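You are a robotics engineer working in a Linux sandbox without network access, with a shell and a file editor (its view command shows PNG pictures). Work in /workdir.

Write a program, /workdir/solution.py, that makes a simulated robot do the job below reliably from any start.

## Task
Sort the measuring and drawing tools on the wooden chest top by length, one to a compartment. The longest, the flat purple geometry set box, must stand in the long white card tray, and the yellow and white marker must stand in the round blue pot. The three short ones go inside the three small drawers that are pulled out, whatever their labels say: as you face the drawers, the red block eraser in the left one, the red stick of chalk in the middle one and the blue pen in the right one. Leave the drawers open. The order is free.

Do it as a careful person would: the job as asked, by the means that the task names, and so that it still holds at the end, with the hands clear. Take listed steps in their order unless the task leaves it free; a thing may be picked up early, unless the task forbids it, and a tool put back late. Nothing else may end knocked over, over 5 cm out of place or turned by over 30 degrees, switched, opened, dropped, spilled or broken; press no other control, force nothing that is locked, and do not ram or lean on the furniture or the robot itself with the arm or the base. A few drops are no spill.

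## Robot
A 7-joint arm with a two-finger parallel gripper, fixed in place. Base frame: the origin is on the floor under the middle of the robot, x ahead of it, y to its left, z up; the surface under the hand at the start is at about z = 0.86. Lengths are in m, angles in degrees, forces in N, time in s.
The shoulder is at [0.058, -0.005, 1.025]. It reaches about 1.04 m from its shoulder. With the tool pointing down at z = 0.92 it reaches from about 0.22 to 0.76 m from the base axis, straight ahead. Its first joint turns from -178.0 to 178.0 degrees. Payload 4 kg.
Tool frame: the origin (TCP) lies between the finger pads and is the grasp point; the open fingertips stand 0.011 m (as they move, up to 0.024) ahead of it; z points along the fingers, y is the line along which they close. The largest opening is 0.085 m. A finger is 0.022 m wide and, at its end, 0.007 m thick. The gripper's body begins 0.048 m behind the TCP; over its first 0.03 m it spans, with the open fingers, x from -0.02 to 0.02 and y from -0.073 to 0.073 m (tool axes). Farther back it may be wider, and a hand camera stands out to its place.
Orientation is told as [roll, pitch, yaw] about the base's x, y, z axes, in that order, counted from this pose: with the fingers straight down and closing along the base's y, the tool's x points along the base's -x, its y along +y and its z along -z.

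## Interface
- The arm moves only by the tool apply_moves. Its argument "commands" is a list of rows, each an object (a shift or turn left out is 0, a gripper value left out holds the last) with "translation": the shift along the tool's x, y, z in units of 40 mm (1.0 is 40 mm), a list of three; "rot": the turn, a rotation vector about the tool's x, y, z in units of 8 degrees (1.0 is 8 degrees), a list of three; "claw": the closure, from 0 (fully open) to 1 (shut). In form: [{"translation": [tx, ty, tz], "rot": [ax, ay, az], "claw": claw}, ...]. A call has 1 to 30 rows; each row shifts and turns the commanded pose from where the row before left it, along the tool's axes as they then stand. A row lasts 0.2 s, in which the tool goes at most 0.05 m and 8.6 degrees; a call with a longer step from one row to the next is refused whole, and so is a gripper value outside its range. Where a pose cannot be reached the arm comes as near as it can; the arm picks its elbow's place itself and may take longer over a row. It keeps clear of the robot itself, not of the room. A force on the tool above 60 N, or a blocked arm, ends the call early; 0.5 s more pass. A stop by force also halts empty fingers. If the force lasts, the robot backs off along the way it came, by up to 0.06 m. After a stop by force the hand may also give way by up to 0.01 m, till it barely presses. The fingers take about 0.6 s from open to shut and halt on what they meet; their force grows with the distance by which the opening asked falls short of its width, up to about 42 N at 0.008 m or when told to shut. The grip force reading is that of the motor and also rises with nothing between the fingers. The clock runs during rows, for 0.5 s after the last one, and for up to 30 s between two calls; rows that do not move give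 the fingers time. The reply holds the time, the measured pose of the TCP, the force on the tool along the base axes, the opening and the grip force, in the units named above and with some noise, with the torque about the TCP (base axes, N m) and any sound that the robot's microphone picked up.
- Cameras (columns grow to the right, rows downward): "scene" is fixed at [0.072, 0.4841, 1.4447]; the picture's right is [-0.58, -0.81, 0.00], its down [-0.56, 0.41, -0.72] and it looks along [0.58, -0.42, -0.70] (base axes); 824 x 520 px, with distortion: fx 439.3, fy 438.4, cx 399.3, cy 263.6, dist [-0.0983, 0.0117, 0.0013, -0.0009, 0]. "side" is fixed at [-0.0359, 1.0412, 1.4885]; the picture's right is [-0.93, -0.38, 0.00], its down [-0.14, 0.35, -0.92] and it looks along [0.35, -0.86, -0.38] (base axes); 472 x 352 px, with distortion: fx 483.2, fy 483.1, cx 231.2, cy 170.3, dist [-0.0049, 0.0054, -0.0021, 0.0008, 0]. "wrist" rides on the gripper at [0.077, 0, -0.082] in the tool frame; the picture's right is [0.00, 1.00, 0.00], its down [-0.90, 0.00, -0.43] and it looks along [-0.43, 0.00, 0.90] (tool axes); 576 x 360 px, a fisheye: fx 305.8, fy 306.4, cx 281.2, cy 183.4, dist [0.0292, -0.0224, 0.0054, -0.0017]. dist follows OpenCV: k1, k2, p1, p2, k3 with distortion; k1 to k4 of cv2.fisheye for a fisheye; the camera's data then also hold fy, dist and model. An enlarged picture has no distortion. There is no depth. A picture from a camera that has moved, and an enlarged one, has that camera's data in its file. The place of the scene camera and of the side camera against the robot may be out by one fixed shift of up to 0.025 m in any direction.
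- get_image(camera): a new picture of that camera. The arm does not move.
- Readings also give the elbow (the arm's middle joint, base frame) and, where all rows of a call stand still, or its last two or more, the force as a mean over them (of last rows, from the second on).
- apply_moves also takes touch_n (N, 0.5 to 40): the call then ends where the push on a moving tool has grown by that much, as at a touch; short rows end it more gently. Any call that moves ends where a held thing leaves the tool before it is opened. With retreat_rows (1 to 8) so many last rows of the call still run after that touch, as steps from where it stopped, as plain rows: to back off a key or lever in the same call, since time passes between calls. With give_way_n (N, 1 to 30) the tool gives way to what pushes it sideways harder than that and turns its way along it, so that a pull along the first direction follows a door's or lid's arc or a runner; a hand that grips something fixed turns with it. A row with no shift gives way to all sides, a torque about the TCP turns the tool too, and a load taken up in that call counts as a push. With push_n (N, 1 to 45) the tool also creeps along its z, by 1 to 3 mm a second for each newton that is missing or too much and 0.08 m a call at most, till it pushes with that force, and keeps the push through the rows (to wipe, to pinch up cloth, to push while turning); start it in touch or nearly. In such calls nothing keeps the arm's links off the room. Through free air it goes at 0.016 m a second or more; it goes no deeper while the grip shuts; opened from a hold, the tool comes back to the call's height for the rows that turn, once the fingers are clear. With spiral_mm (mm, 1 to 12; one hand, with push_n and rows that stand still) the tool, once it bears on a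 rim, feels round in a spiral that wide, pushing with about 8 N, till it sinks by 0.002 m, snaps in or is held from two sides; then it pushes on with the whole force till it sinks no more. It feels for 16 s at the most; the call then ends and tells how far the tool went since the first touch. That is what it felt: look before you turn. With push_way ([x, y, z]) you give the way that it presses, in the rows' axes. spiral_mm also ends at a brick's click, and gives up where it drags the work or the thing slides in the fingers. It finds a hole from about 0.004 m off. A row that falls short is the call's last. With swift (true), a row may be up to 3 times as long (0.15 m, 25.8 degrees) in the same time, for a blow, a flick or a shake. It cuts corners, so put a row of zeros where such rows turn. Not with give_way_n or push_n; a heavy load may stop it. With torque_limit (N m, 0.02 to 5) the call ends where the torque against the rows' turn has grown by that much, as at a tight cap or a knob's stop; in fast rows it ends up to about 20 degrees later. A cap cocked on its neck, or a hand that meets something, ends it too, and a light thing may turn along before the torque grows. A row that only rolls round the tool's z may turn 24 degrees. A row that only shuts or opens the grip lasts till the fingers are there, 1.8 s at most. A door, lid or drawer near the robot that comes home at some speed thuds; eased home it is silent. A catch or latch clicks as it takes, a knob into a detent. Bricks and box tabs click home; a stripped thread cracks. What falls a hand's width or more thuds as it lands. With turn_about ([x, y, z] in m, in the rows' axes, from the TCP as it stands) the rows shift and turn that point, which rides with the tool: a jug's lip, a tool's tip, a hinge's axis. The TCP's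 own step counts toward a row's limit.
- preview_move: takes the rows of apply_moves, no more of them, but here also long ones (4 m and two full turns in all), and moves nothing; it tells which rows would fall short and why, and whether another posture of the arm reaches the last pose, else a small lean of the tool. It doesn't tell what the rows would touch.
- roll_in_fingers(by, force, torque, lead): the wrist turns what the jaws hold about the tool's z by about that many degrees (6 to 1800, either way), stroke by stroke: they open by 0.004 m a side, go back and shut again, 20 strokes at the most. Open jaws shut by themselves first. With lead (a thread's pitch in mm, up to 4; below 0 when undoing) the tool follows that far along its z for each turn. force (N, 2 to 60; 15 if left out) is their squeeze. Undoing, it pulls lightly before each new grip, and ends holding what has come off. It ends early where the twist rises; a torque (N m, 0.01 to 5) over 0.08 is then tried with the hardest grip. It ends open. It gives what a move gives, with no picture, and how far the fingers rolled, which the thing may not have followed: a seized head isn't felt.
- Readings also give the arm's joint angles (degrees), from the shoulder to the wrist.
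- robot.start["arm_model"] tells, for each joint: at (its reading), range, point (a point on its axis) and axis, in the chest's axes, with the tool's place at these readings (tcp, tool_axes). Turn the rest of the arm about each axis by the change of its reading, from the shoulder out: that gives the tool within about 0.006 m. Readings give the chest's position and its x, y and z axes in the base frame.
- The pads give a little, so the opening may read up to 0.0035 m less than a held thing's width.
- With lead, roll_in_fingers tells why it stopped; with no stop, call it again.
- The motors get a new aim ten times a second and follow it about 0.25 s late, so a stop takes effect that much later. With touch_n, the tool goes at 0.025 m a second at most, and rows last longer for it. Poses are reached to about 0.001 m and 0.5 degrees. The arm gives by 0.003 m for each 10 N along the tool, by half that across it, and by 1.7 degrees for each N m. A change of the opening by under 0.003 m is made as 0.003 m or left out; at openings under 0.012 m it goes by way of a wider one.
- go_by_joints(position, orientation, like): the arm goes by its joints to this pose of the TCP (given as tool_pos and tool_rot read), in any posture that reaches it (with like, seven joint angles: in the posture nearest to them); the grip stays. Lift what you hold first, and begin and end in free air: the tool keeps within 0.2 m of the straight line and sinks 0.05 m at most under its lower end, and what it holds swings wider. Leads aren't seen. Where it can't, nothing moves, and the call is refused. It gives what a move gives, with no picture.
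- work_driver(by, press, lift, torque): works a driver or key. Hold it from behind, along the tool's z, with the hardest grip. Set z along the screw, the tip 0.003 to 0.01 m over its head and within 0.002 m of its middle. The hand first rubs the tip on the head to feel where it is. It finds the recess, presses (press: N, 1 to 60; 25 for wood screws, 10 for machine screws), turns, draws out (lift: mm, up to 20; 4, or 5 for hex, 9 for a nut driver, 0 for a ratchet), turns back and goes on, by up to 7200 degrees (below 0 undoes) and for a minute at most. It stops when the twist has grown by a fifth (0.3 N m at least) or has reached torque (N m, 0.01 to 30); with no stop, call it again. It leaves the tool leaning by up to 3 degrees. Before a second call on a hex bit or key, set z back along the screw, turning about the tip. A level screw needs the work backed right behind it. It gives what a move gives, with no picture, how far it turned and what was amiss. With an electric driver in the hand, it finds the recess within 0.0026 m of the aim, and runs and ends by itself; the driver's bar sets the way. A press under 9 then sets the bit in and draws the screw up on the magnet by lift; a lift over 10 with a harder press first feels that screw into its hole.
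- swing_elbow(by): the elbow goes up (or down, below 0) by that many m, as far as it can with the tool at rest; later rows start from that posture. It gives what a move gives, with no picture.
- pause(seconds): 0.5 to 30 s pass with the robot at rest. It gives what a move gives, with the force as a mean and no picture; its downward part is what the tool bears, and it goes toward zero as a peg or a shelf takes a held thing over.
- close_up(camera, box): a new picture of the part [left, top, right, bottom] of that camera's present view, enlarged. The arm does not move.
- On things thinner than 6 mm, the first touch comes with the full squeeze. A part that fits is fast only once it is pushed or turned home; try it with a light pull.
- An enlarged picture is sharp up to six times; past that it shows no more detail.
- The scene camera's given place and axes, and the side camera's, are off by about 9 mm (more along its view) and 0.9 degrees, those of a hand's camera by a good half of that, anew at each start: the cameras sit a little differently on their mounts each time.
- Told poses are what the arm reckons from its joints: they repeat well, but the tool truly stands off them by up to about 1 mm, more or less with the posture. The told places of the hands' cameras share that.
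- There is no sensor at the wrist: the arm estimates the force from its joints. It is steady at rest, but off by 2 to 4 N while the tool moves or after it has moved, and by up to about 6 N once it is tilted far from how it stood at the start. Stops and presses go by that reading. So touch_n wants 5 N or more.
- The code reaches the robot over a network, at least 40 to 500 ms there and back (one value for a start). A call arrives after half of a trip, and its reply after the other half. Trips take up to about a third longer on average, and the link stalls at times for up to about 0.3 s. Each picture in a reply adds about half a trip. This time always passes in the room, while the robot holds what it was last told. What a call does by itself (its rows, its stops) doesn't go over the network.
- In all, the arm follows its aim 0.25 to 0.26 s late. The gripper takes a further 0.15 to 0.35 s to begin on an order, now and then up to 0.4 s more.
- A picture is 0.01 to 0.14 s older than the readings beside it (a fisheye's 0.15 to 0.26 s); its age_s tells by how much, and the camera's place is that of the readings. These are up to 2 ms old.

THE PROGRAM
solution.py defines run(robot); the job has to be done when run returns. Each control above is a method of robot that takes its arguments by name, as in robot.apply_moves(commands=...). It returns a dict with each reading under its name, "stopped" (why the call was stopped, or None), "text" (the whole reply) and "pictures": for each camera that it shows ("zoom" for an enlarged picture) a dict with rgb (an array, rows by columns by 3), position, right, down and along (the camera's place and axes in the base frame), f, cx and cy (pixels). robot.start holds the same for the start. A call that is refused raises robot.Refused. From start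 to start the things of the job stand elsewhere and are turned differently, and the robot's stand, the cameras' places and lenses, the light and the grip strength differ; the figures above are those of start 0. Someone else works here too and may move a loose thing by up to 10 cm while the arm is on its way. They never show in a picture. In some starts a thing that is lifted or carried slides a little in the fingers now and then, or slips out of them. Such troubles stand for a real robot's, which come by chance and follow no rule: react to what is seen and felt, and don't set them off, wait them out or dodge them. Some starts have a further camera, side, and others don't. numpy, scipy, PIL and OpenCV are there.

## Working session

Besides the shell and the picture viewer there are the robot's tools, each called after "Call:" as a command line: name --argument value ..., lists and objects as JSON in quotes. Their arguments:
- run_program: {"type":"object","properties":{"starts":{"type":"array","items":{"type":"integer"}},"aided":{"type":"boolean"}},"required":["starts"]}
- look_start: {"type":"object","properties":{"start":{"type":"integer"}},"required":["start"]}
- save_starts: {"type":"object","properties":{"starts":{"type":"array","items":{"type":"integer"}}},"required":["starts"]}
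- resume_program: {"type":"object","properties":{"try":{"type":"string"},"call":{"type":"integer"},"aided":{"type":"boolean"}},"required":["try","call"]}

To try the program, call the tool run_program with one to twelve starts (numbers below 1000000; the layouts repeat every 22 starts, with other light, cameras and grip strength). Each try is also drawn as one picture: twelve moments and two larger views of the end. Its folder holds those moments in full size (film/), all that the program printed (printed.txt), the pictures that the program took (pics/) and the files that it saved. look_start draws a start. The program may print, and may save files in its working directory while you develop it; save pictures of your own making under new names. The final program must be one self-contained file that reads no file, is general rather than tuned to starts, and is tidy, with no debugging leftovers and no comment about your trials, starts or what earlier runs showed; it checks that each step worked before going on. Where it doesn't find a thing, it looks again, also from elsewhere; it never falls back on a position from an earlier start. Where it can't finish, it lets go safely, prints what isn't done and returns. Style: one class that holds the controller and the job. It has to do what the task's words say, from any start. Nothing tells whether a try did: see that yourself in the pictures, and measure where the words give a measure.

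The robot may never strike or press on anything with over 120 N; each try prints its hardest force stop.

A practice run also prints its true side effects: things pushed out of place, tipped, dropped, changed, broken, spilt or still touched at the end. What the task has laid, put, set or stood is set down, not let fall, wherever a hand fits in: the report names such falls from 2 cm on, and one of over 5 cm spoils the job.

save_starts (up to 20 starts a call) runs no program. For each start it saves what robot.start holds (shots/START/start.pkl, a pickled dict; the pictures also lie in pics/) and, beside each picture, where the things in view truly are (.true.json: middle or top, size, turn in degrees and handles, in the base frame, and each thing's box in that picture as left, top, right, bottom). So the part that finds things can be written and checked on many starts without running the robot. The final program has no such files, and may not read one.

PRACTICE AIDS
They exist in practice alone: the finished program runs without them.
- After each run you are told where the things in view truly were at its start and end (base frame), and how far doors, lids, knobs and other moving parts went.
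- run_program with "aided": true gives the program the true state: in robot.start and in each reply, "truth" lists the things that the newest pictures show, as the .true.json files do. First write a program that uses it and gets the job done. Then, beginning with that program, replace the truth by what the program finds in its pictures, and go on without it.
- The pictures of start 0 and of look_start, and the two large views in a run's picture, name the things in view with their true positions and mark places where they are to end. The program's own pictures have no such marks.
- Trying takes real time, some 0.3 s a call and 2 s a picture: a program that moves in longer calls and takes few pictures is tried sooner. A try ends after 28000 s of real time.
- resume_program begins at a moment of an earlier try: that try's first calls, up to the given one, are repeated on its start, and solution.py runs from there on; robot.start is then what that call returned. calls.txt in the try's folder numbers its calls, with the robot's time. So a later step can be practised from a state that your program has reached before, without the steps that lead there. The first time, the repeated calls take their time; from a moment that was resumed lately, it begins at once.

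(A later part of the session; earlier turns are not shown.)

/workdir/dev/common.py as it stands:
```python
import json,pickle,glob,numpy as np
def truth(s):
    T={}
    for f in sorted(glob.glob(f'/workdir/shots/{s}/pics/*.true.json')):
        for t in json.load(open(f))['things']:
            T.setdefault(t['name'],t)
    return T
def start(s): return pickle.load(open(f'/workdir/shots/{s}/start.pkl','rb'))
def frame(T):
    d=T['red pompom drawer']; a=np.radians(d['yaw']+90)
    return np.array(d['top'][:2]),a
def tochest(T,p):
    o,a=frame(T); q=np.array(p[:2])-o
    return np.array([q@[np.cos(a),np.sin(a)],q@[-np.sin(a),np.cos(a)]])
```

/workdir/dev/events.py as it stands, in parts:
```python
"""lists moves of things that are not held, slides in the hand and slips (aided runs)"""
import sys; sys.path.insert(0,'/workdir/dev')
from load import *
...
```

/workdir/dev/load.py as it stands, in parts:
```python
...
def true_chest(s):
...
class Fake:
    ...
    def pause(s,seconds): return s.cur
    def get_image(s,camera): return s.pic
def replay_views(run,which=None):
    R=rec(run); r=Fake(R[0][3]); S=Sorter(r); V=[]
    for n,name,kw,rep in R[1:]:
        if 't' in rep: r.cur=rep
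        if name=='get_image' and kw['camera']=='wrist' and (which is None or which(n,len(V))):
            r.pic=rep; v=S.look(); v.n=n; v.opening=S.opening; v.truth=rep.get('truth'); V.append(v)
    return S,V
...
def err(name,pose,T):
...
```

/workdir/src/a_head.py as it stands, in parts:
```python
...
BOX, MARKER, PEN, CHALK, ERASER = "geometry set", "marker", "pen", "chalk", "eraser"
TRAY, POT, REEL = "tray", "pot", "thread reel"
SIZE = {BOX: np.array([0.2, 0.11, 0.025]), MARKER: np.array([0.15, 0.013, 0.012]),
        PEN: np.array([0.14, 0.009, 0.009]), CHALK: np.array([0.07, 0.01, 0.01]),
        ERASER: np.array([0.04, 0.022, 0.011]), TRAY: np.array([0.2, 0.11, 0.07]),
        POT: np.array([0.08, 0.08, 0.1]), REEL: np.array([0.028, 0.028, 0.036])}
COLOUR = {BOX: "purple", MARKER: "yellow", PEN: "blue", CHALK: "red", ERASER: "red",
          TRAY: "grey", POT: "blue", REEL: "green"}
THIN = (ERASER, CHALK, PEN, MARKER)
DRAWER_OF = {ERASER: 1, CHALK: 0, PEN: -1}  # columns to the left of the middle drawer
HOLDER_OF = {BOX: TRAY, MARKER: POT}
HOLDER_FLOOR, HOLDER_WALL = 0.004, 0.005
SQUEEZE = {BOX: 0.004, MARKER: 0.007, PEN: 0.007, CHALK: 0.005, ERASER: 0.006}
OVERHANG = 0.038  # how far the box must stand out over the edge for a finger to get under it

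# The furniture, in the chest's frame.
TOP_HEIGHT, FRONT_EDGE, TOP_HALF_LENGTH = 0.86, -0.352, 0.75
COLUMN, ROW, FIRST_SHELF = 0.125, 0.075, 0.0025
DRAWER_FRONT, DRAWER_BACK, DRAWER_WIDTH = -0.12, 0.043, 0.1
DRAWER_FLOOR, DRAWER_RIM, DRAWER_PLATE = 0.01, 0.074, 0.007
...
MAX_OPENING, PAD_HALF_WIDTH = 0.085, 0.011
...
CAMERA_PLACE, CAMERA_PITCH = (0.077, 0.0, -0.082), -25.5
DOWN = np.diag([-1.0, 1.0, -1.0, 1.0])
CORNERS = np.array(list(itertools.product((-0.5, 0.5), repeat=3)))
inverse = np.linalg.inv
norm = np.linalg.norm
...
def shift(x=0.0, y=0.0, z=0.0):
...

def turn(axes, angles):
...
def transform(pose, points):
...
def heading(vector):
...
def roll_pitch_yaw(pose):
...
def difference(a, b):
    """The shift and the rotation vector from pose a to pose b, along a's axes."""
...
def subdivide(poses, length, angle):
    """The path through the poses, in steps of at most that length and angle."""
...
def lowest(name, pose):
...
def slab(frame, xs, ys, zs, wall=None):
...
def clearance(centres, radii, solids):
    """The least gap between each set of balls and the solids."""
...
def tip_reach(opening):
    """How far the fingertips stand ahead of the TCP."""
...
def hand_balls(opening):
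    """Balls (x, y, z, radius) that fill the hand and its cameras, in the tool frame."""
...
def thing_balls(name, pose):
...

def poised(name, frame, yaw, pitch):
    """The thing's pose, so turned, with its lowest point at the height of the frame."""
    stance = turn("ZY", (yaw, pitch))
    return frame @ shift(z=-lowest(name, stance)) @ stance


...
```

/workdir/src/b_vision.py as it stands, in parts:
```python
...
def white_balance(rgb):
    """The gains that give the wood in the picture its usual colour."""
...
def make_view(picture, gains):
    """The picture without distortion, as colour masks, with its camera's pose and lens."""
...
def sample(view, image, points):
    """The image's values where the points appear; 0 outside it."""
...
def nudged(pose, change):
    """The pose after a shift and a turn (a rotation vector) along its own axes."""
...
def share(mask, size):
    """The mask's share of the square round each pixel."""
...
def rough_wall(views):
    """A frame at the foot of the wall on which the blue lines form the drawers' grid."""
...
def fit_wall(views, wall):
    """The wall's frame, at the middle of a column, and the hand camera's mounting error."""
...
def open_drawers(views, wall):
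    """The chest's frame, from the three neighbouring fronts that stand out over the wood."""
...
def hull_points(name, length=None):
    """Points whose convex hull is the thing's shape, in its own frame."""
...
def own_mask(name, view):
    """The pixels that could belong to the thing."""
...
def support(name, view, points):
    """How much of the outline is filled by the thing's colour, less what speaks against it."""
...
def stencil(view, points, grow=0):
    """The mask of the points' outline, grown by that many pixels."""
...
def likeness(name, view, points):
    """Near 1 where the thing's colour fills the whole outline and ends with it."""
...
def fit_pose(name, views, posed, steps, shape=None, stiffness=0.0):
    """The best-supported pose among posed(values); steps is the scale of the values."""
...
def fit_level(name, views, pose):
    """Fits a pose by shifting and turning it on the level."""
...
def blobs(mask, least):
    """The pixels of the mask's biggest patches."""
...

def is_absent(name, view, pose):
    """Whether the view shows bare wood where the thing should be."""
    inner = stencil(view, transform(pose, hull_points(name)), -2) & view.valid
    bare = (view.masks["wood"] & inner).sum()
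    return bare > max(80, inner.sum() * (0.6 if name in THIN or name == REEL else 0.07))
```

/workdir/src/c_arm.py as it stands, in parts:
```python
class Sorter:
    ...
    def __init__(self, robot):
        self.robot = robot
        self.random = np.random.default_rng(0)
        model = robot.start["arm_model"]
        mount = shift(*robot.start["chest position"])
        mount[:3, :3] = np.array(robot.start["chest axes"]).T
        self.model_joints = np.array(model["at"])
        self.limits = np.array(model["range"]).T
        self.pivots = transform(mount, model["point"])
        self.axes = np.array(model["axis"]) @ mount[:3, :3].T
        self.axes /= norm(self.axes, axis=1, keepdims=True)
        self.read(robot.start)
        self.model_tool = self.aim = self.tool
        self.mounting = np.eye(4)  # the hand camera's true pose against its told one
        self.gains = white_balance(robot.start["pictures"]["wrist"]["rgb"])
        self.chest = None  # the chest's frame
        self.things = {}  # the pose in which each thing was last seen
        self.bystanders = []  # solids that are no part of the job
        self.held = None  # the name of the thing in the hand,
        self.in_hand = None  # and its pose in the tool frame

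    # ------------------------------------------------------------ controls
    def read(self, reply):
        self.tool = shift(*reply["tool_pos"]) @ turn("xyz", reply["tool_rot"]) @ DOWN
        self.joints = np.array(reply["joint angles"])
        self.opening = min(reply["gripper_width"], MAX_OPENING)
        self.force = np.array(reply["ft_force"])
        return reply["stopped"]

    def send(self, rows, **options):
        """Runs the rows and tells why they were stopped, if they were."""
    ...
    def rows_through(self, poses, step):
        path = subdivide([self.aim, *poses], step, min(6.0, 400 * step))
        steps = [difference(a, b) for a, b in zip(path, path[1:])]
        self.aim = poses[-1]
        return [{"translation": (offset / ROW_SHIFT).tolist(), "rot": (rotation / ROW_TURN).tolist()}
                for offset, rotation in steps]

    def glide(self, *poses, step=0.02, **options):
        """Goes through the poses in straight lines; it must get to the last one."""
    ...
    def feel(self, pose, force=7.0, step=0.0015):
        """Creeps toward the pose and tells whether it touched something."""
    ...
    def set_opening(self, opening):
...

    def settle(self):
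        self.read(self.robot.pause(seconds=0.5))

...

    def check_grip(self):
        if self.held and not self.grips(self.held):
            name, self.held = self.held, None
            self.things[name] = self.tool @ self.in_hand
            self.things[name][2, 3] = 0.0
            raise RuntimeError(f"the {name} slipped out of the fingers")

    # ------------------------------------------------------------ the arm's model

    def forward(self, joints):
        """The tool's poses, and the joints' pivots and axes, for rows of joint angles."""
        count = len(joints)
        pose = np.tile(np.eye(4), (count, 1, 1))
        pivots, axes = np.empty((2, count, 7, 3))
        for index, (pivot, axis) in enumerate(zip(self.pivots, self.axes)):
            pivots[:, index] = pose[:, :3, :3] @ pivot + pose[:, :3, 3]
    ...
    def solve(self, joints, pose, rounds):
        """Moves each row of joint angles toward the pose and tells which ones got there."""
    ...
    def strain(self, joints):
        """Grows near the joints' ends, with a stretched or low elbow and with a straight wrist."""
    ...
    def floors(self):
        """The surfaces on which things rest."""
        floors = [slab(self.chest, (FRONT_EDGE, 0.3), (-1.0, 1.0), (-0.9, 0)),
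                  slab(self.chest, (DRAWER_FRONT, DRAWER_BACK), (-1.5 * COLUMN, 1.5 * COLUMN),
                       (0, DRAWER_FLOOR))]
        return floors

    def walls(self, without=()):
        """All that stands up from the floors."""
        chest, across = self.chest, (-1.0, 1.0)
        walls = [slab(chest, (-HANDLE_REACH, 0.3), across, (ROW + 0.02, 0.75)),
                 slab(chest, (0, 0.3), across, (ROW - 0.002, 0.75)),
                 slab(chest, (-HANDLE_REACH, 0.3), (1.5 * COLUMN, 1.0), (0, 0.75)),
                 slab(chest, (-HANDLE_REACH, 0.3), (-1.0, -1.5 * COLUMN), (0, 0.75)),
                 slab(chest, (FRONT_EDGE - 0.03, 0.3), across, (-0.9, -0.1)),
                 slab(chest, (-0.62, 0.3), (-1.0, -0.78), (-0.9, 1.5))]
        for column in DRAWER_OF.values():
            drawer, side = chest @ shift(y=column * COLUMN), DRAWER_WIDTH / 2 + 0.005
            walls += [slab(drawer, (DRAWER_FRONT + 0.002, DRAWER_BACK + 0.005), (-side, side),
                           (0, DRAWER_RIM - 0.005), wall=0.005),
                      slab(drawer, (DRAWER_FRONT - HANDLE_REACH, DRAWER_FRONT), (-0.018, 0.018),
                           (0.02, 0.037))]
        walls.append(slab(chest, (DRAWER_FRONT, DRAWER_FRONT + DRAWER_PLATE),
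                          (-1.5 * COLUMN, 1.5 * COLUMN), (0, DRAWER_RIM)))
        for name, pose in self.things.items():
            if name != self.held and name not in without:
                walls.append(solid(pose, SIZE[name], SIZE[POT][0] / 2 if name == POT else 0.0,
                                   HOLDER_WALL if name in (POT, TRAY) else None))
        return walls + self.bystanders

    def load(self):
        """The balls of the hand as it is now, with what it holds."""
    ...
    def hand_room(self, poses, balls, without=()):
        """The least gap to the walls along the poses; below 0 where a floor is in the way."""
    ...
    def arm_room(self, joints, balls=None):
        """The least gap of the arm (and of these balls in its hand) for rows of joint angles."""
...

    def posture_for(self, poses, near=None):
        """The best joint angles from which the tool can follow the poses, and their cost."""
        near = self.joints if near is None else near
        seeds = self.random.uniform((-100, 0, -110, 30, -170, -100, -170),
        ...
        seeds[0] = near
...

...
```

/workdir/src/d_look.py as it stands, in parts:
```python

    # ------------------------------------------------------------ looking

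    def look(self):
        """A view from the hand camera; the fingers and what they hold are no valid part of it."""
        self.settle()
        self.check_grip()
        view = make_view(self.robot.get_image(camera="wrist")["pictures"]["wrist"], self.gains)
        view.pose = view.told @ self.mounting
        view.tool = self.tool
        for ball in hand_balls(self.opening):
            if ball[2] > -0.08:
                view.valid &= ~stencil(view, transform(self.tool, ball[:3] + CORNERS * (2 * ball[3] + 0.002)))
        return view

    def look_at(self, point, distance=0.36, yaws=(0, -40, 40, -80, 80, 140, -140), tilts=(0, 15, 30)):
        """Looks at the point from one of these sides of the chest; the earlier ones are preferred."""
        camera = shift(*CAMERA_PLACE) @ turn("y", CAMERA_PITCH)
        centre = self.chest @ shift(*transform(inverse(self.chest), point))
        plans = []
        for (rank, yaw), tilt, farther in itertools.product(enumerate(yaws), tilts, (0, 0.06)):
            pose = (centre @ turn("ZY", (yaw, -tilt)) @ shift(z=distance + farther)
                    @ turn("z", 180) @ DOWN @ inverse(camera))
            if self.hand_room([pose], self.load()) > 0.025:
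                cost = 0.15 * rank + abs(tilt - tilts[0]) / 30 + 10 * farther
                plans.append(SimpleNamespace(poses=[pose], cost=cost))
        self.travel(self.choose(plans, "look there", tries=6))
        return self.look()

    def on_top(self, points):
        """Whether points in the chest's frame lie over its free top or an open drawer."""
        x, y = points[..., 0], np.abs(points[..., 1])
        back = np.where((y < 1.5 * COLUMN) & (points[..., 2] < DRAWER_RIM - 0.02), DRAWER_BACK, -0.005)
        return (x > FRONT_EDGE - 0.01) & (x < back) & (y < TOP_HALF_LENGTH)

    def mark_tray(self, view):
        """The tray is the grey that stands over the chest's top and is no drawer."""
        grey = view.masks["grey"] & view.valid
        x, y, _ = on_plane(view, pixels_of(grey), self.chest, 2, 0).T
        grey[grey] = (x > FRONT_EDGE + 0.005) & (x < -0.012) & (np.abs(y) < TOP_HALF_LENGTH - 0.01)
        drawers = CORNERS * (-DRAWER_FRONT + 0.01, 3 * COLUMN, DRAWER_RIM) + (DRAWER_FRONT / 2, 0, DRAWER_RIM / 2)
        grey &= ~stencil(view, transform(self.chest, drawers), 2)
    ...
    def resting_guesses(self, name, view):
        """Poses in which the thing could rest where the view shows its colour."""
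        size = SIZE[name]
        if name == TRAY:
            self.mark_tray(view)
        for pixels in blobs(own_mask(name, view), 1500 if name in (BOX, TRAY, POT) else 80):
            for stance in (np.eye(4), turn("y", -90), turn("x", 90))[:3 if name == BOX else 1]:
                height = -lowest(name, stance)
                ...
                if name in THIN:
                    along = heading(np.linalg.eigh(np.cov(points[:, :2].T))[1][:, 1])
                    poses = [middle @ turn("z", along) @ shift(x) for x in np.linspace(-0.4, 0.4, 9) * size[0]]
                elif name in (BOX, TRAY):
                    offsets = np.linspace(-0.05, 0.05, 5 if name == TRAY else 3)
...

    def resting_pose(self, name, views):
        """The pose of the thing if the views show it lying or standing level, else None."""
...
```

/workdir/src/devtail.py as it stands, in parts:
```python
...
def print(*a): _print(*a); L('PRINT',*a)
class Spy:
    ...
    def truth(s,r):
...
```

```bash
cd /workdir; for d in $(ls -d runs/* | tail -2); do echo $d; cut -c1-130 $d/log.txt | sed -e 's/^\([0-9.]*\) \[.*/\1/' | tail -n +5 | paste - - ; done
```

```text
runs/011_start9
1	# 1 go_by_joints REFUSED it found no way there; nothing moved
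1	# 2 go_by_joints REFUSED it found no way there; nothing moved
0.9	# 3 go_by_joints REFUSED it found no way there; nothing moved
0.75	# 4 go t91  [316.2 353.1 973.1] w21.9 32.7 F [1 0 2] [ 26  20 -38 101  16  56  87] dl1  
0.5	# 5 go t95  [327.  344.4 975.6] w21.9 33.1 F [0 0 1] [ 25  21 -33  98   9  58  27] dl1  
0.25	# 6 go t99  [337.9 337.6 980.3] w21.9 33.3 F [1 1 1] [ 24  22 -30  96   4  62 -35] dl1  
0	# 7 go t103  [348.3 333.6 987.4] w21.9 33.1 F [-1  0  1] [ 22  23 -27  93  -2  65 -96] dl1  
0.2	# 8 go t106  [339.9 337.  981.9] w21.9 33.5 F [0 1 0] [ 22  23 -31  95   3  63 -48] dl1  
0.4	# 9 go t109  [331.5 341.8 977.8] w21.9 32.9 F [2 0 1] [ 24  22 -32  97   7  60   2] dl0  
0.6	# 10 go t113  [323.1 347.7 974.7] w21.9 32.4 F [1 0 1] [ 25  21 -35  99  12  57  51] dl1  
0.8	# 11 go t116  [313.9 355.1 972.7] w21.9 32.6 F [1 0 2] [ 26  20 -37 102  16  55 100] dl1  
1	# 12 go t119  [303.2 364.1 972.8] w21.9 33.5 F [0 0 2] [ 27  19 -40 104  20  52 150] dl1  
0	# 13 go_by_joints REFUSED it found no way there; nothing moved
1	# 14 go t120  [303.1 364.1 972.9] w21.9 33.3 F [0 0 2] [ 27  19 -40 104  20  52 150] dl1  
runs/012_start2
1	# 1 go_by_joints REFUSED it found no way there; nothing moved
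1	# 2 go_by_joints REFUSED it found no way there; nothing moved
0.9	# 3 go_by_joints REFUSED it found no way there; nothing moved
0.75	# 4 go t256  [ 414.4  442.3 1080.1] w14.4 20.9 F [-1  0 -4] [-16  27 -67 116 -97   7  40] dl3  
0.5	# 5 go t258  [ 424.9  410.2 1050.5] w14.4 19.9 F [ 1  1 -3] [ -18   28  -75  116 -114  -12   23] dl2  
0.25	# 6 go t260  [ 390.6  366.3 1013.6] w14.4 20.8 F [-2  1 -2] [ -17   25  -78  115 -133  -28    7] dl1  
0	# 7 go t262  [316.6 317.1 987.3] w14.4 20.4 F [-1  2 -2] [ -17   25  -83  115 -148  -45  -13] dl1  
0.2	# 8 go t265  [ 379.6  356.3 1007.1] w12.8 25.0 F [-1  2 -2] [ -17   26  -80  115 -135  -32    2] dl1  
0.4	# 9 go t266  [ 416.6  393.3 1035.5] w12.8 25.3 F [-1  1 -2] [ -17   27  -77  116 -121  -19   16] dl2  
0.6	# 10 go t268  [ 425.6  424.5 1063.9] w12.8 25.3 F [-1  1 -2] [ -18   28  -73  116 -106   -5   29] dl4  
0.8	# 11 go t270  [ 406.8  446.7 1084.3] w12.4 24.9 F [-2  2 -4] [-16  28 -67 116 -94  10  44] dl3  
1	# 12 go t272  [ 365.7  453.5 1092.1] w12.4 24.7 F [-1  1 -2] [-18  31 -67 117 -82  21  61] dl1  
0	# 13 go_by_joints REFUSED it found no way there; nothing moved
1	# 14 go t273  [ 365.2  453.4 1092.3] w12.4 24.8 F [-2  1 -2] [-18  31 -67 117 -83  21  61] dl1  
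```

```bash
cd /workdir/src; python3 - <<'E'
s=open('a_head.py').read()
s=s.replace("SQUEEZE = {BOX: 0.004, MARKER: 0.007, PEN: 0.007, CHALK: 0.005, ERASER: 0.006}\n",
"GRIP_OPENING = {BOX: 0.021, MARKER: 0.005, PEN: 0.002, CHALK: 0.005, ERASER: 0.005}  # firm, but not crushing\n")
s=s.replace("THIN = (ERASER, CHALK, PEN, MARKER)\n","THIN = (ERASER, CHALK, PEN, MARKER)\nTOOLS = (*THIN, BOX)\n")
s=s[:s.index("def poised(")]+'''def along(point, direction):
    """The pose at the point whose x points that way and whose y is level."""
    rise = heading((norm(direction[:2]), direction[2]))
    return shift(*point) @ turn("ZY", (heading(direction), -rise))


def poised(name, frame, yaw, pitch):
    """The thing's pose, so turned, with its lowest point at the frame's height; the box is on edge."""
    stance = turn("ZYX", (yaw, pitch, 90 if name == BOX else 0))
    return frame @ shift(z=-lowest(name, stance)) @ stance


def tightness(room):
    """The cost of passing with so little room."""
    return 3 * max(0.0, 1 - room / 0.015) ** 2


def grip_width(name):
    return SIZE[name][2 if name == BOX else 1]


def pinch(name, offset, tilt):
    """The tool's pose in a thin thing's frame, with the fingertips just over its underside."""
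    angle = np.radians(tilt)
    depth = (SIZE[name][2] / 2 - 0.001 - PAD_HALF_WIDTH * abs(np.sin(angle))) / np.cos(angle)
    return shift(offset) @ turn("y", -tilt) @ DOWN @ shift(z=depth - tip_reach(grip_width(name)))


def edge_grip(x, y, angle):
    """The tool's pose in the box's frame, with the pads on its two faces at (x, y)."""
    return shift(x, y) @ turn("ZX", (-angle, 90)) @ shift(z=-0.01)


def good_grips(name):
    """Grips with which the thing can go straight into its compartment, and their costs."""
    if name == BOX:
        return [(edge_grip(0.04, 0.037, angle), angle / 20) for angle in (0, 12, 25)]
    offsets, tilts = {ERASER: ((0,), (12, 4, 20, 30)),
                      CHALK: ((0, -0.012), (12, 4, 20, 30)),
                      PEN: ((-0.01, -0.02, -0.03, 0), (32, 26, 20, 15)),
                      MARKER: ((-0.04, -0.05), (30, 40, 20, 10, 0))}[name]
    return [(pinch(name, offset, tilt), 20 * abs(offset - offsets[0]) + abs(tilt - tilts[0]) / 15)
            for offset in offsets for tilt in tilts]


def any_grips(name):
    """Grips for a thing that is hard to get at, and their costs."""
    if name == BOX:
        sides = [(x, 0.037, angle) for x in (0.02, 0.05, 0.08) for angle in (-20, 0, 20, 40)]
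        ends = [(0.082, y, angle) for y in (0, 0.035) for angle in (60, 90, 120)]
        return [(edge_grip(*spot), 10 * spot[0]) for spot in sides + ends]
    return [(pinch(name, part * SIZE[name][0], tilt), 3 * abs(part) + abs(tilt - 15) / 30)
            for part in np.linspace(-0.39, 0.39, 7) for tilt in (-30, -15, 0, 15, 30, 45, 60)]
'''
open('a_head.py','w').write(s)

s=open('b_vision.py').read()
s=s[:s.index("def is_absent(")]+'''def is_absent(name, view, pose):
    """Whether the view shows bare wood where the thing should be."""
    small = name in THIN or name == REEL
    points = transform(pose, hull_points(name) * (1 if small else 1 - 0.012 / SIZE[name]))
    depths = transform(inverse(view.pose), points)[:, 2]
    if depths.min() < 0.02 or depths.min() > 0.6:
        return False
    inner = stencil(view, points, -2) & view.valid
    return (view.masks["wood"] & inner).sum() > max(80, inner.sum() * (0.7 if small else 0.06))


def sightings(name, view):
    """For each patch of the thing's colour, two planes through it; their normals grow as it narrows."""
    for pixels in blobs(own_mask(name, view), 1500 if name == BOX else 60)[:4]:
        rays = np.column_stack([pixels - view.centre, np.full(len(pixels), view.focal)]) @ view.pose[:3, :3].T
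        _, spreads, axes = np.linalg.svd(rays / norm(rays, axis=1, keepdims=True), full_matrices=False)
        normals = axes[1:] * spreads[0] / spreads[1:, None]
        yield np.column_stack([normals, normals @ view.pose[:3, 3]])


def triangulate(name, views):
    """Poses in which a long thing would cover a patch of its colour in each of two views."""
    for first, second in itertools.combinations([list(sightings(name, view)) for view in views], 2):
        for planes in map(np.vstack, itertools.product(first, second)):
            point = np.linalg.lstsq(planes[:, :3], planes[:, 3], rcond=None)[0]
            if norm(planes[:, :3] @ point - planes[:, 3]) < 0.6:
                yield along(point, np.cross(planes[1, :3], planes[3, :3]))


def fit_freely(name, views, pose):
    """Fits a pose by shifting and turning it in all directions."""
    return fit_pose(name, views, lambda values: nudged(pose, values), np.repeat([0.008, 8], 3))


def barcode_down(views, pose):
    """The box's pose with its x pointing away from the white barcode label, if that shows."""
    label = np.array([(x, y, SIZE[BOX][2] / 2) for x in (0.045, 0.06, 0.075) for y in (-0.025, 0, 0.025)])
    if pose[2, 2] < 0:
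        pose = pose @ turn("x", 180)

    def whiteness(pose):
        return sum(sample(view, view.masks["grey"] & view.valid, transform(pose, label)).sum() for view in views)

    return min(pose, pose @ turn("z", 180), key=whiteness)
'''
open('b_vision.py','w').write(s)

s=open('c_arm.py').read()
s=s.replace('''        self.bystanders = []  # solids that are no part of the job
        self.held = None  # the name of the thing in the hand,
        self.in_hand = None  # and its pose in the tool frame
''','''        self.unsure = set()  # the things that may no longer be there
        self.unknown = []  # solids round the space that has not been seen yet
        self.trail = []  # the poses by which the tool came in from free air
        self.held = None  # the name of the thing in the hand,
        self.in_hand = None  # its pose in the tool frame,
        self.as_seen = None  # and the pose that best fits its outline there
''')
s=s.replace('''        self.force = np.array(reply["ft_force"])
''','')
s=s.replace('''        self.aim = poses[-1]
        return [{''','''        self.aim = poses[-1]
        self.trail += path
        return [{''')
a=s.index("    def settle(self):"); b=s.index("    # ------------------------------------------------------------ the arm's model")
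s=s[:a]+'''    def leave(self, pose):
        """Glides out into free air."""
        self.glide(pose, step=0.012)
        self.trail = []

    def back_out(self):
        """Returns to free air the way the tool came in."""
        self.aim = self.tool
        if self.trail:
            here = np.argmin([norm(pose[:3, 3] - self.tool[:3, 3]) // 0.004 for pose in self.trail])
            for way in (self.trail[here::-1], self.trail[:1]):
                if not self.send(self.rows_through(way, 0.01)):
                    break
        self.trail = []

    def grips(self, name):
        return GRIP_OPENING[name] + 0.0015 < self.opening < grip_width(name) + 0.005

    def let_go(self):
        """Notes that the thing is out of the hand, and has to be looked for."""
        self.things[self.held] = self.tool @ self.in_hand
        self.unsure.add(self.held)
        self.held = None

    def check_grip(self):
        name = self.held
        if name and not self.grips(name):
            self.let_go()
            raise RuntimeError(f"the {name} slipped out of the fingers")

'''+s[b:]
s=s.replace('''        floors = [slab(self.chest, (FRONT_EDGE, 0.3), (-1.0, 1.0), (-0.9, 0)),
                  slab(self.chest, (DRAWER_FRONT, DRAWER_BACK), (-1.5 * COLUMN, 1.5 * COLUMN),
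                       (0, DRAWER_FLOOR))]
        return floors
''','''        return [slab(self.chest, (FRONT_EDGE, 0.3), (-1.0, 1.0), (-0.9, 0)),
                slab(self.chest, (DRAWER_FRONT, DRAWER_BACK), (-1.5 * COLUMN, 1.5 * COLUMN), (0, DRAWER_FLOOR))]
''')
s=s.replace("return walls + self.bystanders","return walls + self.unknown")
s=s[:s.index("    def posture_for(")]+'''    def postures_for(self, poses):
        """Tracks of joint angles on which the tool follows the poses, and the cost of each."""
        seeds = self.random.uniform((-100, 0, -110, 30, -170, -100, -170),
                                    (100, 80, 110, 130, 170, 110, 170), (56, 7))
        seeds[:, 0] += heading(transform(poses[0], (0, 0, -0.3)))
        seeds[:12] = self.joints + self.random.normal(0, 20, (12, 7))
        seeds[0] = self.joints
        joints, reached = self.solve(np.clip(seeds, *self.limits), poses[0], 30)
        tracks = joints[reached][:, None]
        for pose in subdivide(poses, 0.04, 12)[1:]:
            if len(tracks):
                joints, reached = self.solve(tracks[:, -1], pose, 6)
                reached &= np.abs(joints - tracks[:, -1]).max(1) < 30
                tracks = np.concatenate([tracks, joints[:, None]], 1)[reached]
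        if not len(tracks):
            return self.joints[None, None], np.array([np.inf])
        rows = tracks.reshape(-1, 7)
        room = self.arm_room(rows).reshape(len(tracks), -1).min(1)
        costs = self.strain(rows).reshape(len(tracks), -1).max(1) + 25 * np.maximum(0, 0.04 - room)
        return tracks, np.where(room < 0.004, np.inf, costs)

    def choose(self, plans, tries=40, onward=None):
        """The cheapest plan whose poses the arm can follow, with the joint angles to start in, or None.

        onward holds postures for the step that comes next, and their costs.
        """
        weights = np.array([1, 1, 1, 1, 0.8, 0.8, 0.4]) / 120
        best, least = None, np.inf
        for count, plan in enumerate(sorted(plans, key=lambda plan: plan.cost)):
            if plan.cost >= least or count >= (tries if best else 5 * tries):
                break
            tracks, costs = self.postures_for(plan.poses)
            costs += plan.cost + norm((tracks[:, 0] - self.joints) * weights, axis=1) * (1 if self.held else 0.4)
            if onward:
                costs += (norm((tracks[:, -1:] - onward[0]) * weights, axis=2) + onward[1]).min(1)
            if costs.min() < least:
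                best, least, plan.joints = plan, costs.min(), tracks[costs.argmin(), 0]
        return best

    def route_costs(self, routes, balls):
        """Routes should be short and clear, and keep what is held low over the chest's top."""
        joints = np.linspace(routes[:, :-1], routes[:, 1:], 7, endpoint=False, axis=2).reshape(-1, 7)
        room = self.arm_room(joints, balls).reshape(len(routes), -1)
        tools = self.forward(np.vstack([joints, routes[0, -1:]]))[0]
        places = transform(inverse(self.chest), (tools @ self.in_hand if self.held else tools)[:, :3, 3])
        places, goal = places[:-1].reshape(len(routes), -1, 3), places[-1]
        costs = norm(np.diff(places, axis=1), axis=2).sum(1) + norm(places[:, -1] - goal, axis=1)
        costs += norm(np.abs(np.diff(routes, axis=1)).max(2), axis=1) / 150
        costs += 8 * np.maximum(0, 0.035 - room).sum(1)
        if self.held:
            costs += 20 * np.maximum(0, FRONT_EDGE + 0.08 - places[..., 0]).mean(1)
            costs += 8 * np.maximum(0, places[..., 2] - 0.12).mean(1)
        return costs

    def route_to(self, goal):
        """A list of postures that leads clear of everything to the goal."""
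        balls = self.load()
        margin = min(0.018, self.arm_room(np.array([self.joints, goal]), balls).min() - 0.004)

        def is_clear(route):
            legs = [np.linspace(a, b, int(np.abs(b - a).max() / 1.5) + 2) for a, b in zip(route, route[1:])]
            return self.arm_room(np.vstack(legs), balls).min() > margin

        straight = np.linspace(self.joints, goal, 5)
        if self.held not in HOLDER_OF and is_clear(straight):
            return straight[[0, -1]]
        coarse = balls[(balls[:, 3] > 0.012) | (np.arange(len(balls)) % 3 == 0)]
        blend = np.array([[0, 0, 0], [1, 0.5, 0.2], [0.5, 1, 0.5], [0.2, 0.5, 1], [0, 0, 0]])
        for widest in (15, 30, 50):
            routes = straight[None]
            for spread in np.geomspace(widest, 2, 14):
                noise = self.random.normal(0, spread, (40, 3, 7)) * (self.random.random((40, 1, 7)) < 0.5)
                varied = routes[self.random.integers(len(routes), size=40)] + blend @ noise
                varied[:, 1:-1] = np.clip(varied[:, 1:-1], self.limits[0] + 6, self.limits[1] - 6)
                routes = np.concatenate([routes, varied])
                routes = routes[np.argsort(self.route_costs(routes, coarse))[:4]]
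            for route in routes:
                if is_clear(route):
                    return route
        raise RuntimeError("there is no clear route for the arm")

    def swing(self, goal, pose=None):
        """Goes straight to the joint angles; a leg that is refused is taken in two halves."""
        self.aim = self.forward(goal[None])[0][0] if pose is None else pose
        try:
            stopped = self.read(self.robot.go_by_joints(
                position=self.aim[:3, 3].tolist(), orientation=roll_pitch_yaw(self.aim @ DOWN), like=goal.tolist()))
        except self.robot.Refused as refusal:
            stopped = str(refusal)
            if np.abs(goal - self.joints).max() > 20:
                self.swing((self.joints + goal) / 2)
                self.swing(goal, pose)
                return
        self.check_grip()
        if stopped:
            raise RuntimeError(f"the arm was stopped ({stopped})")

    def travel(self, plan, purpose):
        """Brings the tool to the first pose of the plan."""
        if plan is None:
            raise RuntimeError(f"there is no clear way to {purpose}")
        self.trail = []
        for via in self.route_to(plan.joints)[1:-1]:
            self.swing(via)
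        self.swing(plan.joints, plan.poses[0])
'''
open('c_arm.py','w').write(s)

s=open('d_look.py').read()
a=s.index("    def on_top(")
s='''
    # ------------------------------------------------------------ looking

    def look(self):
        """A view from the hand camera, less the fingers. Things that it misses become unsure."""
        self.read(self.robot.pause(seconds=0.5))
        self.check_grip()
        view = make_view(self.robot.get_image(camera="wrist")["pictures"]["wrist"], self.gains)
        view.pose = view.told @ self.mounting
        for *centre, radius in hand_balls(self.opening):
            if centre[2] > -0.08:
                view.valid &= ~stencil(view, transform(self.tool, centre + CORNERS * (2 * radius + 0.002)))
        self.unsure |= {name for name, pose in self.things.items()
                        if name != self.held and is_absent(name, view, pose)}
        return view

    def look_at(self, point, distance=0.36, yaws=(0, -40, 40, -80, 80, 140, -140), tilts=(0, 15, 30)):
        """Looks at a point of the chest's frame from one of these sides; the earlier ones are preferred."""
        plans = []
        for (rank, yaw), tilt, farther, aside in itertools.product(
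                enumerate(yaws), tilts, (0, 0.06, 0.12), (-30, 30) if self.held else (0,)):
            camera = shift(*CAMERA_PLACE) @ turn("YX", (CAMERA_PITCH, aside))
            pose = (self.chest @ shift(*point) @ turn("ZY", (yaw, -tilt)) @ shift(z=distance + farther)
                    @ turn("z", 180) @ DOWN @ inverse(camera))
            if self.hand_room([pose], self.load()) > 0.025:
                cost = 0.15 * rank + abs(tilt - tilts[0]) / 30 + 10 * farther
                plans.append(SimpleNamespace(poses=[pose], cost=cost))
        self.travel(self.choose(plans, tries=6), "look there")
        return self.look()

    def views_of(self, *targets):
        """A view for each set of look_at's arguments, as far as the arm can take them."""
        views = []
        for target in targets:
            try:
                views.append(self.look_at(*target))
            except RuntimeError as trouble:
                print(f"Skipping a look: {trouble}.")
        return views

    def survey(self, stagger=0.0):
        """Views of the whole top, from left to right."""
        ahead = inverse(self.chest)[1, 3] + stagger
        return self.views_of(*[((-0.2, ahead + y, 0), 0.38) for y in (0.32, 0.11, -0.1, -0.31, -0.52)])

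    # ------------------------------------------------------------ finding things

    def find_chest(self):
        """Measures the drawer wall and the open drawers, and returns views of the top."""
        pictures = [self.robot.start["pictures"][camera] for camera in ("scene", "wrist")]
        seen = [make_view(picture, white_balance(picture["rgb"])) for picture in pictures]
        for stagger in (0.0, 0.06, -0.06):
            self.chest = rough_wall(seen)
            self.unknown = [slab(self.chest, (-0.4, 0.3), (-1, 1), (0, 0.13)),
                            slab(self.chest, (-0.06, 0.3), (-1, 1), (0, 0.8))]
            walls = self.views_of(((0, stagger - 0.35, 0.1), 0.36, (-35,), (55, 40)),
                                  ((0, stagger, 0.15), 0.3, (0,), (55, 40)),
                                  ((0, stagger + 0.3, 0.1), 0.36, (35,), (55, 40)))
            tops = self.survey(stagger)
            seen = walls + tops or seen
            fit = fit_wall(seen, rough_wall(seen)) if walls else None
            chest = open_drawers(seen, fit[0]) if fit else None
            if chest is not None:
                self.chest, self.mounting, self.unknown = chest, fit[1], []
                return tops
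        raise RuntimeError("the open drawers were not found")

'''+s[a:s.index("    def resting_pose(")]+'''    def agreement(self, name, view, pose):
        """The share of the thing's colour where it should show in the view; None if it is hidden."""
        spots = itertools.product(np.linspace(-0.36, 0.36, 11), (-0.25, 0, 0.25), (0,))
        points = transform(pose, np.array(list(spots)) * SIZE[name])
        rays = view.pose[:3, 3] - points
        rays = (rays / norm(rays, axis=1, keepdims=True))[:, None] * np.arange(0.008, 0.2, 0.004)[:, None]
        shown = sample(view, view.valid, points) & (clearance(points[:, None] + rays, 0.002, self.walls((name,))) > 0)
        if shown.sum() < 6:
            return None
        return sample(view, share(own_mask(name, view), 3), points[shown]).astype(bool).mean()

    def borne_out(self, name, views, pose):
        """Whether two views show the thing in that pose and none speaks against it."""
        near = [view for view in views if norm(view.pose[:3, 3] - pose[:3, 3]) < 0.56]
        shares = [part for part in (self.agreement(name, view, pose) for view in near) if part is not None]
        return (sum(part > 0.6 for part in shares) >= 2 and np.mean(shares) > 0.7
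                and not any(is_absent(name, view, pose) for view in near))

    def resting_poses(self, name, views):
        """Poses in which the thing seems to lie or stand level, the likeliest first."""
        shape, guesses = hull_points(name), []
        for view in views:
            for pose in self.resting_guesses(name, view):
                if likeness(name, view, transform(pose, shape)) > 0.15:
                    pose = fit_level(name, [view], pose)
                    guesses.append((likeness(name, view, transform(pose, shape)), pose))
        least = 0.35 if name == TRAY else 0.55
        for score, pose in sorted(guesses, key=lambda guess: -guess[0]):
            if score > least:
                good = [view for view in views if likeness(name, view, transform(pose, shape)) > least]
                yield fit_level(name, good, pose)

    def leaning_poses(self, name, views):
        """Poses of any slant that fit the views, the likeliest first."""
        shape = hull_points(name)

        def total(pose):
            return sum(support(name, view, transform(pose, shape)) for view in views)

        def possible(pose):
            return (self.on_top(transform(inverse(self.chest), pose[:3, 3])) and 0 < pose[2, 3] - TOP_HEIGHT < 0.16
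                    and max(likeness(name, view, transform(pose, shape)) for view in views) > 0.2)

        guesses = list(triangulate(name, views))
        if name == BOX:
            turns = Rotation.random(150, self.random).as_rotvec(degrees=True)
            guesses = [nudged(pose, np.r_[0, 0, 0, rotation]) for pose in guesses[:4] for rotation in turns]
        guesses = sorted(guesses, key=total, reverse=True)
        guesses = list(itertools.islice(filter(possible, guesses), 6))
        if name in self.things and views:
            guesses.append(self.things[name])
        return sorted(filter(possible, (fit_freely(name, views, pose) for pose in guesses)), key=total, reverse=True)

    def locate(self, name, views):
        """Notes the thing's pose and tells whether the views show it."""
        if name == TRAY:
            for view in views:
                self.mark_tray(view)
        for search in (self.resting_poses, self.leaning_poses)[:2 if name in TOOLS else 1]:
            for pose in search(name, views):
                if self.borne_out(name, views, pose):
                    self.things[name] = barcode_down(views, pose) if name == BOX else pose
                    self.unsure.discard(name)
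                    return True
        return False

    def find(self, name):
        """Looks for the thing from several sides where it was last seen, and then all over the top."""
        if name in self.things:
            x, y, z = transform(inverse(self.chest), self.things[name][:3, 3])
            point = (np.clip(x, FRONT_EDGE + 0.05, -0.06), y, min(z, 0.06))
            tilts = (12, 20) if name in DRAWER_OF and x > DRAWER_FRONT else (28, 18, 38)
            views = self.views_of((point, 0.32, (60, 40, 80), tilts))
            for yaws in ((-60, -40, -80), (0, 20, -20), (150, -150, 110, -110)):
                views += self.views_of((point, 0.32, yaws, tilts))
                if self.locate(name, views):
                    return
        for stagger in (0.0, 0.1):
            if self.locate(name, self.survey(stagger)):
                return
        self.things.pop(name, None)
        self.unsure.discard(name)
        raise RuntimeError(f"the {name} was not found")

    def confirm(self, name):
        """Looks once more before the hand goes on, and returns the thing's pose as it shows from here."""
        view = self.look()
        pose = fit_level(name, [view], self.things[name])
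        offset, rotation = difference(self.things[name], pose)
        agreement = self.agreement(name, view, pose)
        if agreement is None:
            pose = self.things[name]
        elif agreement < 0.5 or norm(offset) > 0.012 or norm(rotation) > 10:
            self.unsure.add(name)
        if self.unsure:
            raise RuntimeError(f"the {min(self.unsure)} is not where it was")
        return pose

    def outline_in_hand(self, view, pose, stiffness):
        """The held thing's pose in the tool frame, as it shows if it slid and turned between the pads."""
        pads = shift(z=0.018)
        name = self.held

        def posed(values):
            slid = shift(0, values[0], values[3] if name == BOX else 0)
            return self.tool @ slid @ pads @ turn("y", values[1]) @ inverse(pads) @ pose @ shift(values[2])

        view.masks[name] = view.masks[COLOUR[name]]
        shape = hull_points(name, MARKER_BARREL if name == MARKER else None)
        return inverse(self.tool) @ fit_pose(name, [view], posed, np.array([0.001, 5, 0.005, 0.005]), shape, stiffness)

    def check_hold(self):
        """Looks at the held thing and tells whether it has slid in the fingers since the last look."""
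        seen = self.outline_in_hand(self.look(), self.as_seen, 15)
        slide = seen @ inverse(self.as_seen)
        corners = transform(self.in_hand, CORNERS * SIZE[self.held])
        self.in_hand, self.as_seen = slide @ self.in_hand, seen
        return norm(transform(slide, corners) - corners, axis=1).max()
'''
s=s.replace('''        if name == TRAY:
            self.mark_tray(view)
        for pixels''','''        for pixels''')
s=s.replace("[:3 if name == BOX else 1]","[:3 if name in (BOX, ERASER) else 1]")
s=s.replace('''                    along = heading(np.linalg.eigh(np.cov(points[:, :2].T))[1][:, 1])
                    poses = [middle @ turn("z", along) @ shift(x) for x in np.linspace(-0.4, 0.4, 9) * size[0]]
''','''                    yaw = heading(np.linalg.eigh(np.cov(points[:, :2].T))[1][:, 1])
                    poses = [middle @ turn("z", yaw) @ shift(x) @ stance for x in np.linspace(-0.4, 0.4, 9) * size[0]]
''')
s=s.replace("DRAWER_BACK, -0.005)","DRAWER_BACK, -0.008)")
open('d_look.py','w').write(s)
s=open('a_head.py').read()
s=s.replace("OVERHANG =","MARKER_BARREL = 0.098  # the length of the marker's yellow part\nOVERHANG =")
open('a_head.py','w').write(s)
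E
cat > e_job.py <<'E'

    # ------------------------------------------------------------ picking up

    def lies_flat(self, name):
        pose = self.things[name]
        return pose[2, 3] < TOP_HEIGHT + 0.032 and np.abs(pose[2, :3]).max() > 0.999

    def grasp_plans(self, name, grips):
        """Ways to take the thing with one of these grips: each has a hover pose, a grasp and a lift."""
        pose, width = self.things[name], grip_width(name)
        if name == BOX:
            sides = [(pose @ turn("xz", (x, z)), z / 60) for x in (0, 180) for z in (0, 180)]
        else:
            level = along(pose[:3, 3], pose[:3, 1 if name == ERASER and abs(pose[2, 0]) > 0.9 else 0])
            level[2, 3] += lowest(name, pose) - lowest(name, level)
            sides = [(level @ turn("z", z), 0) for z in (0, 180)]
        for (side, side_cost), (grip, cost) in itertools.product(sides, grips):
            grasp = side @ grip
            if name != BOX and not self.lies_flat(name):
                grasp = grasp @ shift(z=np.clip(transform(grasp, (0, 0, 0.035))[2] - TOP_HEIGHT, 0, 0.007))
            hover, lifted = grasp @ shift(z=-0.08), shift(z=0.06 if name == BOX else 0.09) @ grasp
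            deepest = grasp @ shift(z=0.005 if name == BOX else 0)
            room = min(self.hand_room([grasp, lifted], hand_balls(width), (name,)),
                       self.hand_room([hover], hand_balls(MAX_OPENING)))
            for spare in (0.034, 0.022, 0.012) if room > 0.001 else ():
                least = min(room, self.hand_room([hover, deepest], hand_balls(width + spare), (name,)))
                if least > 0.001:
                    yield SimpleNamespace(poses=[hover, grasp, lifted], in_hand=inverse(grasp) @ side, spare=spare,
                                          cost=side_cost + cost + tightness(least) + tightness(spare / 2))
                if least >= min(room, 0.015):
                    break

    def best_grasp(self, name, grips):
        """The best way to take the thing, with an eye on the way to its compartment."""
        plans = list(self.grasp_plans(name, grips))
        if not plans:
            return None
        puts = sorted(self.put_plans(name, inverse(good_grips(name)[0][0]), self.home_paths(name)),
                      key=lambda plan: plan.cost + self.random.random())[:16]
        onward = [(track[0], plan.cost + cost) for plan in puts
                  for track, cost in zip(*self.postures_for(plan.poses)) if cost < np.inf]
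        return self.choose(plans, 24, [np.array(column) for column in zip(*onward)])

    def touch_down(self, pose, leeway):
        """Goes down to a surface that is expected at the pose, and stops on it."""
        self.glide(shift(z=leeway) @ pose, step=0.005, touch_n=9)
        if not self.feel(shift(z=-leeway - 0.006) @ pose):
            raise RuntimeError("no surface was felt")

    def pick(self, name):
        plan = self.best_grasp(name, good_grips(name))
        if plan is None and name == BOX and self.lies_flat(BOX):
            self.pull_to_edge()
            plan = self.best_grasp(name, good_grips(name))
        elif plan is None:
            plan = self.best_grasp(name, any_grips(name))
        self.travel(plan, f"take the {name}")
        opening = grip_width(name) + plan.spare
        self.set_opening(opening)
        seen, (_, grasp, lifted) = self.confirm(name), plan.poses
        if name in THIN and self.lies_flat(name):
            growth = tip_reach(grip_width(name)) - tip_reach(opening) + 0.001
            self.touch_down(shift(z=-growth) @ seen @ inverse(self.things[name]) @ grasp, 0.005)
            self.glide(shift(z=growth) @ self.aim)
            self.things[name] = seen
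        else:
            self.glide(grasp, step=0.005, touch_n=9)
        self.confirm(name)
        self.set_opening(GRIP_OPENING[name])
        if not self.grips(name):
            self.set_opening(opening)
            raise RuntimeError(f"the fingers missed the {name}")
        self.held, self.in_hand = name, plan.in_hand
        self.as_seen = self.outline_in_hand(self.look(), self.in_hand, 5)
        self.leave(lifted @ inverse(grasp) @ self.aim)

    def pull_plans(self):
        """Ways to slide the flat box with two fingertips until a long side stands out over the edge."""
        box = inverse(self.chest) @ self.things[BOX]
        start = self.chest @ shift(*box[:3, 3]) @ turn("z", heading(box[:3, 0]) % 180 - 90)
        balls = thing_balls(BOX, turn("z", 90))
        at_start = self.hand_room([start], balls, (BOX,))
        for aside in np.arange(-0.21, 0.22, 0.03):
            goal = self.chest @ shift(FRONT_EDGE + SIZE[BOX][1] / 2 - OVERHANG, box[1, 3] + aside, box[2, 3])
            if self.hand_room([start, goal], balls, (BOX,)) < min(0.004, at_start - 0.004):
                continue
            end = goal @ inverse(start) @ self.things[BOX]
            grasp = max((end @ turn("x", x) @ good_grips(BOX)[0][0] for x in (0, 180)),
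                        key=lambda pose: pose[:3, 2] @ self.chest[:3, 0])
            cost = 15 * abs(aside) + self.postures_for([grasp @ shift(z=-0.08), grasp])[1].min()
            for yaw in (0, 180):
                press = shift(0.03, 0, SIZE[BOX][2] / 2 + tip_reach(PULL_OPENING)) @ turn("z", yaw) @ DOWN
                poses = [shift(z=0.07) @ start @ press, start @ press, goal @ press, shift(z=0.07) @ goal @ press]
                room = self.hand_room(poses, hand_balls(PULL_OPENING), (BOX,))
                if room > 0.002:
                    yield SimpleNamespace(poses=poses, end=end, cost=cost + tightness(room))

    def pull_to_edge(self):
        plan = self.choose(self.pull_plans(), 8)
        self.travel(plan, f"slide the {BOX} to the edge")
        _, start, goal, _ = plan.poses
        self.set_opening(PULL_OPENING)
        self.confirm(BOX)
        self.touch_down(start, 0.006)
        self.confirm(BOX)
        self.send(self.rows_through([goal @ inverse(start) @ self.aim], 0.003), push_n=12)
        self.trail = [shift(z=0.08) @ self.tool]
        self.back_out()
        self.set_opening(MAX_OPENING)
        self.things[BOX] = plan.end
        self.find(BOX)

    # ------------------------------------------------------------ putting down

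    def drawer_paths(self, name):
        drawer = self.chest @ shift(y=DRAWER_OF[name] * COLUMN)
        over = DRAWER_RIM + 0.016
        if name == PEN:  # longer than the drawer's mouth, it goes in slantwise with its far end low
            for side, x, pitch in itertools.product((-1, 1), (-0.032, -0.038, -0.044), range(-7, 16, 2)):
                stages = ((-0.21, over, 8), (-0.108, over, 12), (x - 0.025, 0.066, 12), (x - 0.007, 0.04, 7),
                          (x, DRAWER_FLOOR, 0))
                yield [poised(name, drawer @ shift(x, side * 0.0115, z), side * 24, pitch + dip)
                       for x, z, dip in stages], abs(pitch) / 15
        else:
            for x, pitch in itertools.product((-0.07, -0.062, -0.054), range(-20, 26, 5)):
                stages = ((-0.19, over), (x - 0.012, over), (x, 0.05), (x, DRAWER_FLOOR))
                yield [poised(name, drawer @ shift(x, 0, z), 0, pitch) for x, z in stages], abs(pitch) / 15

    def holder_paths(self, name):
        holder = HOLDER_OF[name]
        depth = SIZE[holder][2]
        floor = self.things[holder] @ shift(z=HOLDER_FLOOR - depth / 2)
        if name == MARKER:
            ends = [(floor @ shift(z=0.001) @ turn("ZY", (yaw, 80)) @ shift(-SIZE[name][0] / 2), 0)
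                    for yaw in range(0, 360, 15)]
        else:
            ends = [(poised(name, floor @ shift(x), side + yaw, pitch), abs(yaw) / 50 + 10 * abs(x) + 3 * (pitch > 0))
                    for x in (0, -0.02, 0.02) for side in (0, 180) for yaw in range(-36, 37, 12) for pitch in (-90, 90)]
        return [([shift(z=depth + 0.025) @ end, end], cost) for end, cost in ends]

    def home_paths(self, name):
        """Paths of the thing that end with it on the floor of its compartment, and their costs."""
        return self.drawer_paths(name) if name in DRAWER_OF else self.holder_paths(name)

    def spare_paths(self, name):
        """Paths that end with the thing on the free top, where it is easy to take again."""
        here = transform(inverse(self.chest), self.tool[:3, 3])[1]
        pitches = (0, 90, 180, 270) if name == BOX else (0, -10, 10, 20)
        for y, yaw, pitch in itertools.product(np.arange(-0.5, 0.51, 0.06), (-90, -45, 45, 90), pitches):
            end = poised(name, self.chest @ shift(-0.255, y), yaw, pitch)
            room = self.hand_room([end], thing_balls(name, np.eye(4)))
            if room > 0.01:
                yield [shift(z=0.08) @ end, end], 2 * abs(y - here) + tightness(room / 4) + abs(pitch) % 90 / 5

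    def put_plans(self, name, in_hand, paths):
        """Ways to bring the thing down one of the paths, let go of it and get out again."""
        width = grip_width(name)
        release = width + (0.025 if name == BOX else 0.011)
        loaded, empty = np.vstack([hand_balls(width), thing_balls(name, in_hand)]), hand_balls(release)
        for path, cost in paths:
            poses = [pose @ inverse(in_hand) for pose in path]
            away = poses[-1] @ shift(z=-0.08)
            if name in DRAWER_OF:
                away = shift(z=0.09) @ poses[-1] @ shift(z=-0.03)
            room = self.hand_room([poses[-1], away], empty, (name,))
            if room > -0.001:
                room = min(room, self.hand_room(poses, loaded, (name,)))
            if room > (-0.001 if name in DRAWER_OF else 0.003):
                yield SimpleNamespace(poses=[*poses, away], release=release, cost=cost + tightness(room))

    def put(self, paths):
        """Sets the held thing down at the end of one of the paths, unless none of them can be taken."""
        name, paths = self.held, list(paths)
        for _ in range(3):
            plan = self.choose(self.put_plans(name, self.in_hand, paths), 20)
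            if plan is None:
                return False
            self.travel(plan, f"put the {name} down")
            if self.check_hold() < 0.004:
                break
        if self.unsure:
            raise RuntimeError(f"the {min(self.unsure)} is not where it was")
        *way, end, away = plan.poses[1:]
        if way:
            self.glide(way[0], step=0.015)
            self.glide(*way[1:], step=0.005, touch_n=9)
        self.touch_down(end, 0.01)
        if name in HOLDER_OF and (self.check_hold() > 0.025 or HOLDER_OF[name] in self.unsure):
            raise RuntimeError(f"the {name} did not come down as it should")
        self.let_go()
        self.set_opening(plan.release)
        self.trail = [away]
        self.leave(away)
        self.set_opening(MAX_OPENING)
        return True

    # ------------------------------------------------------------ the job

    def is_sorted(self, name):
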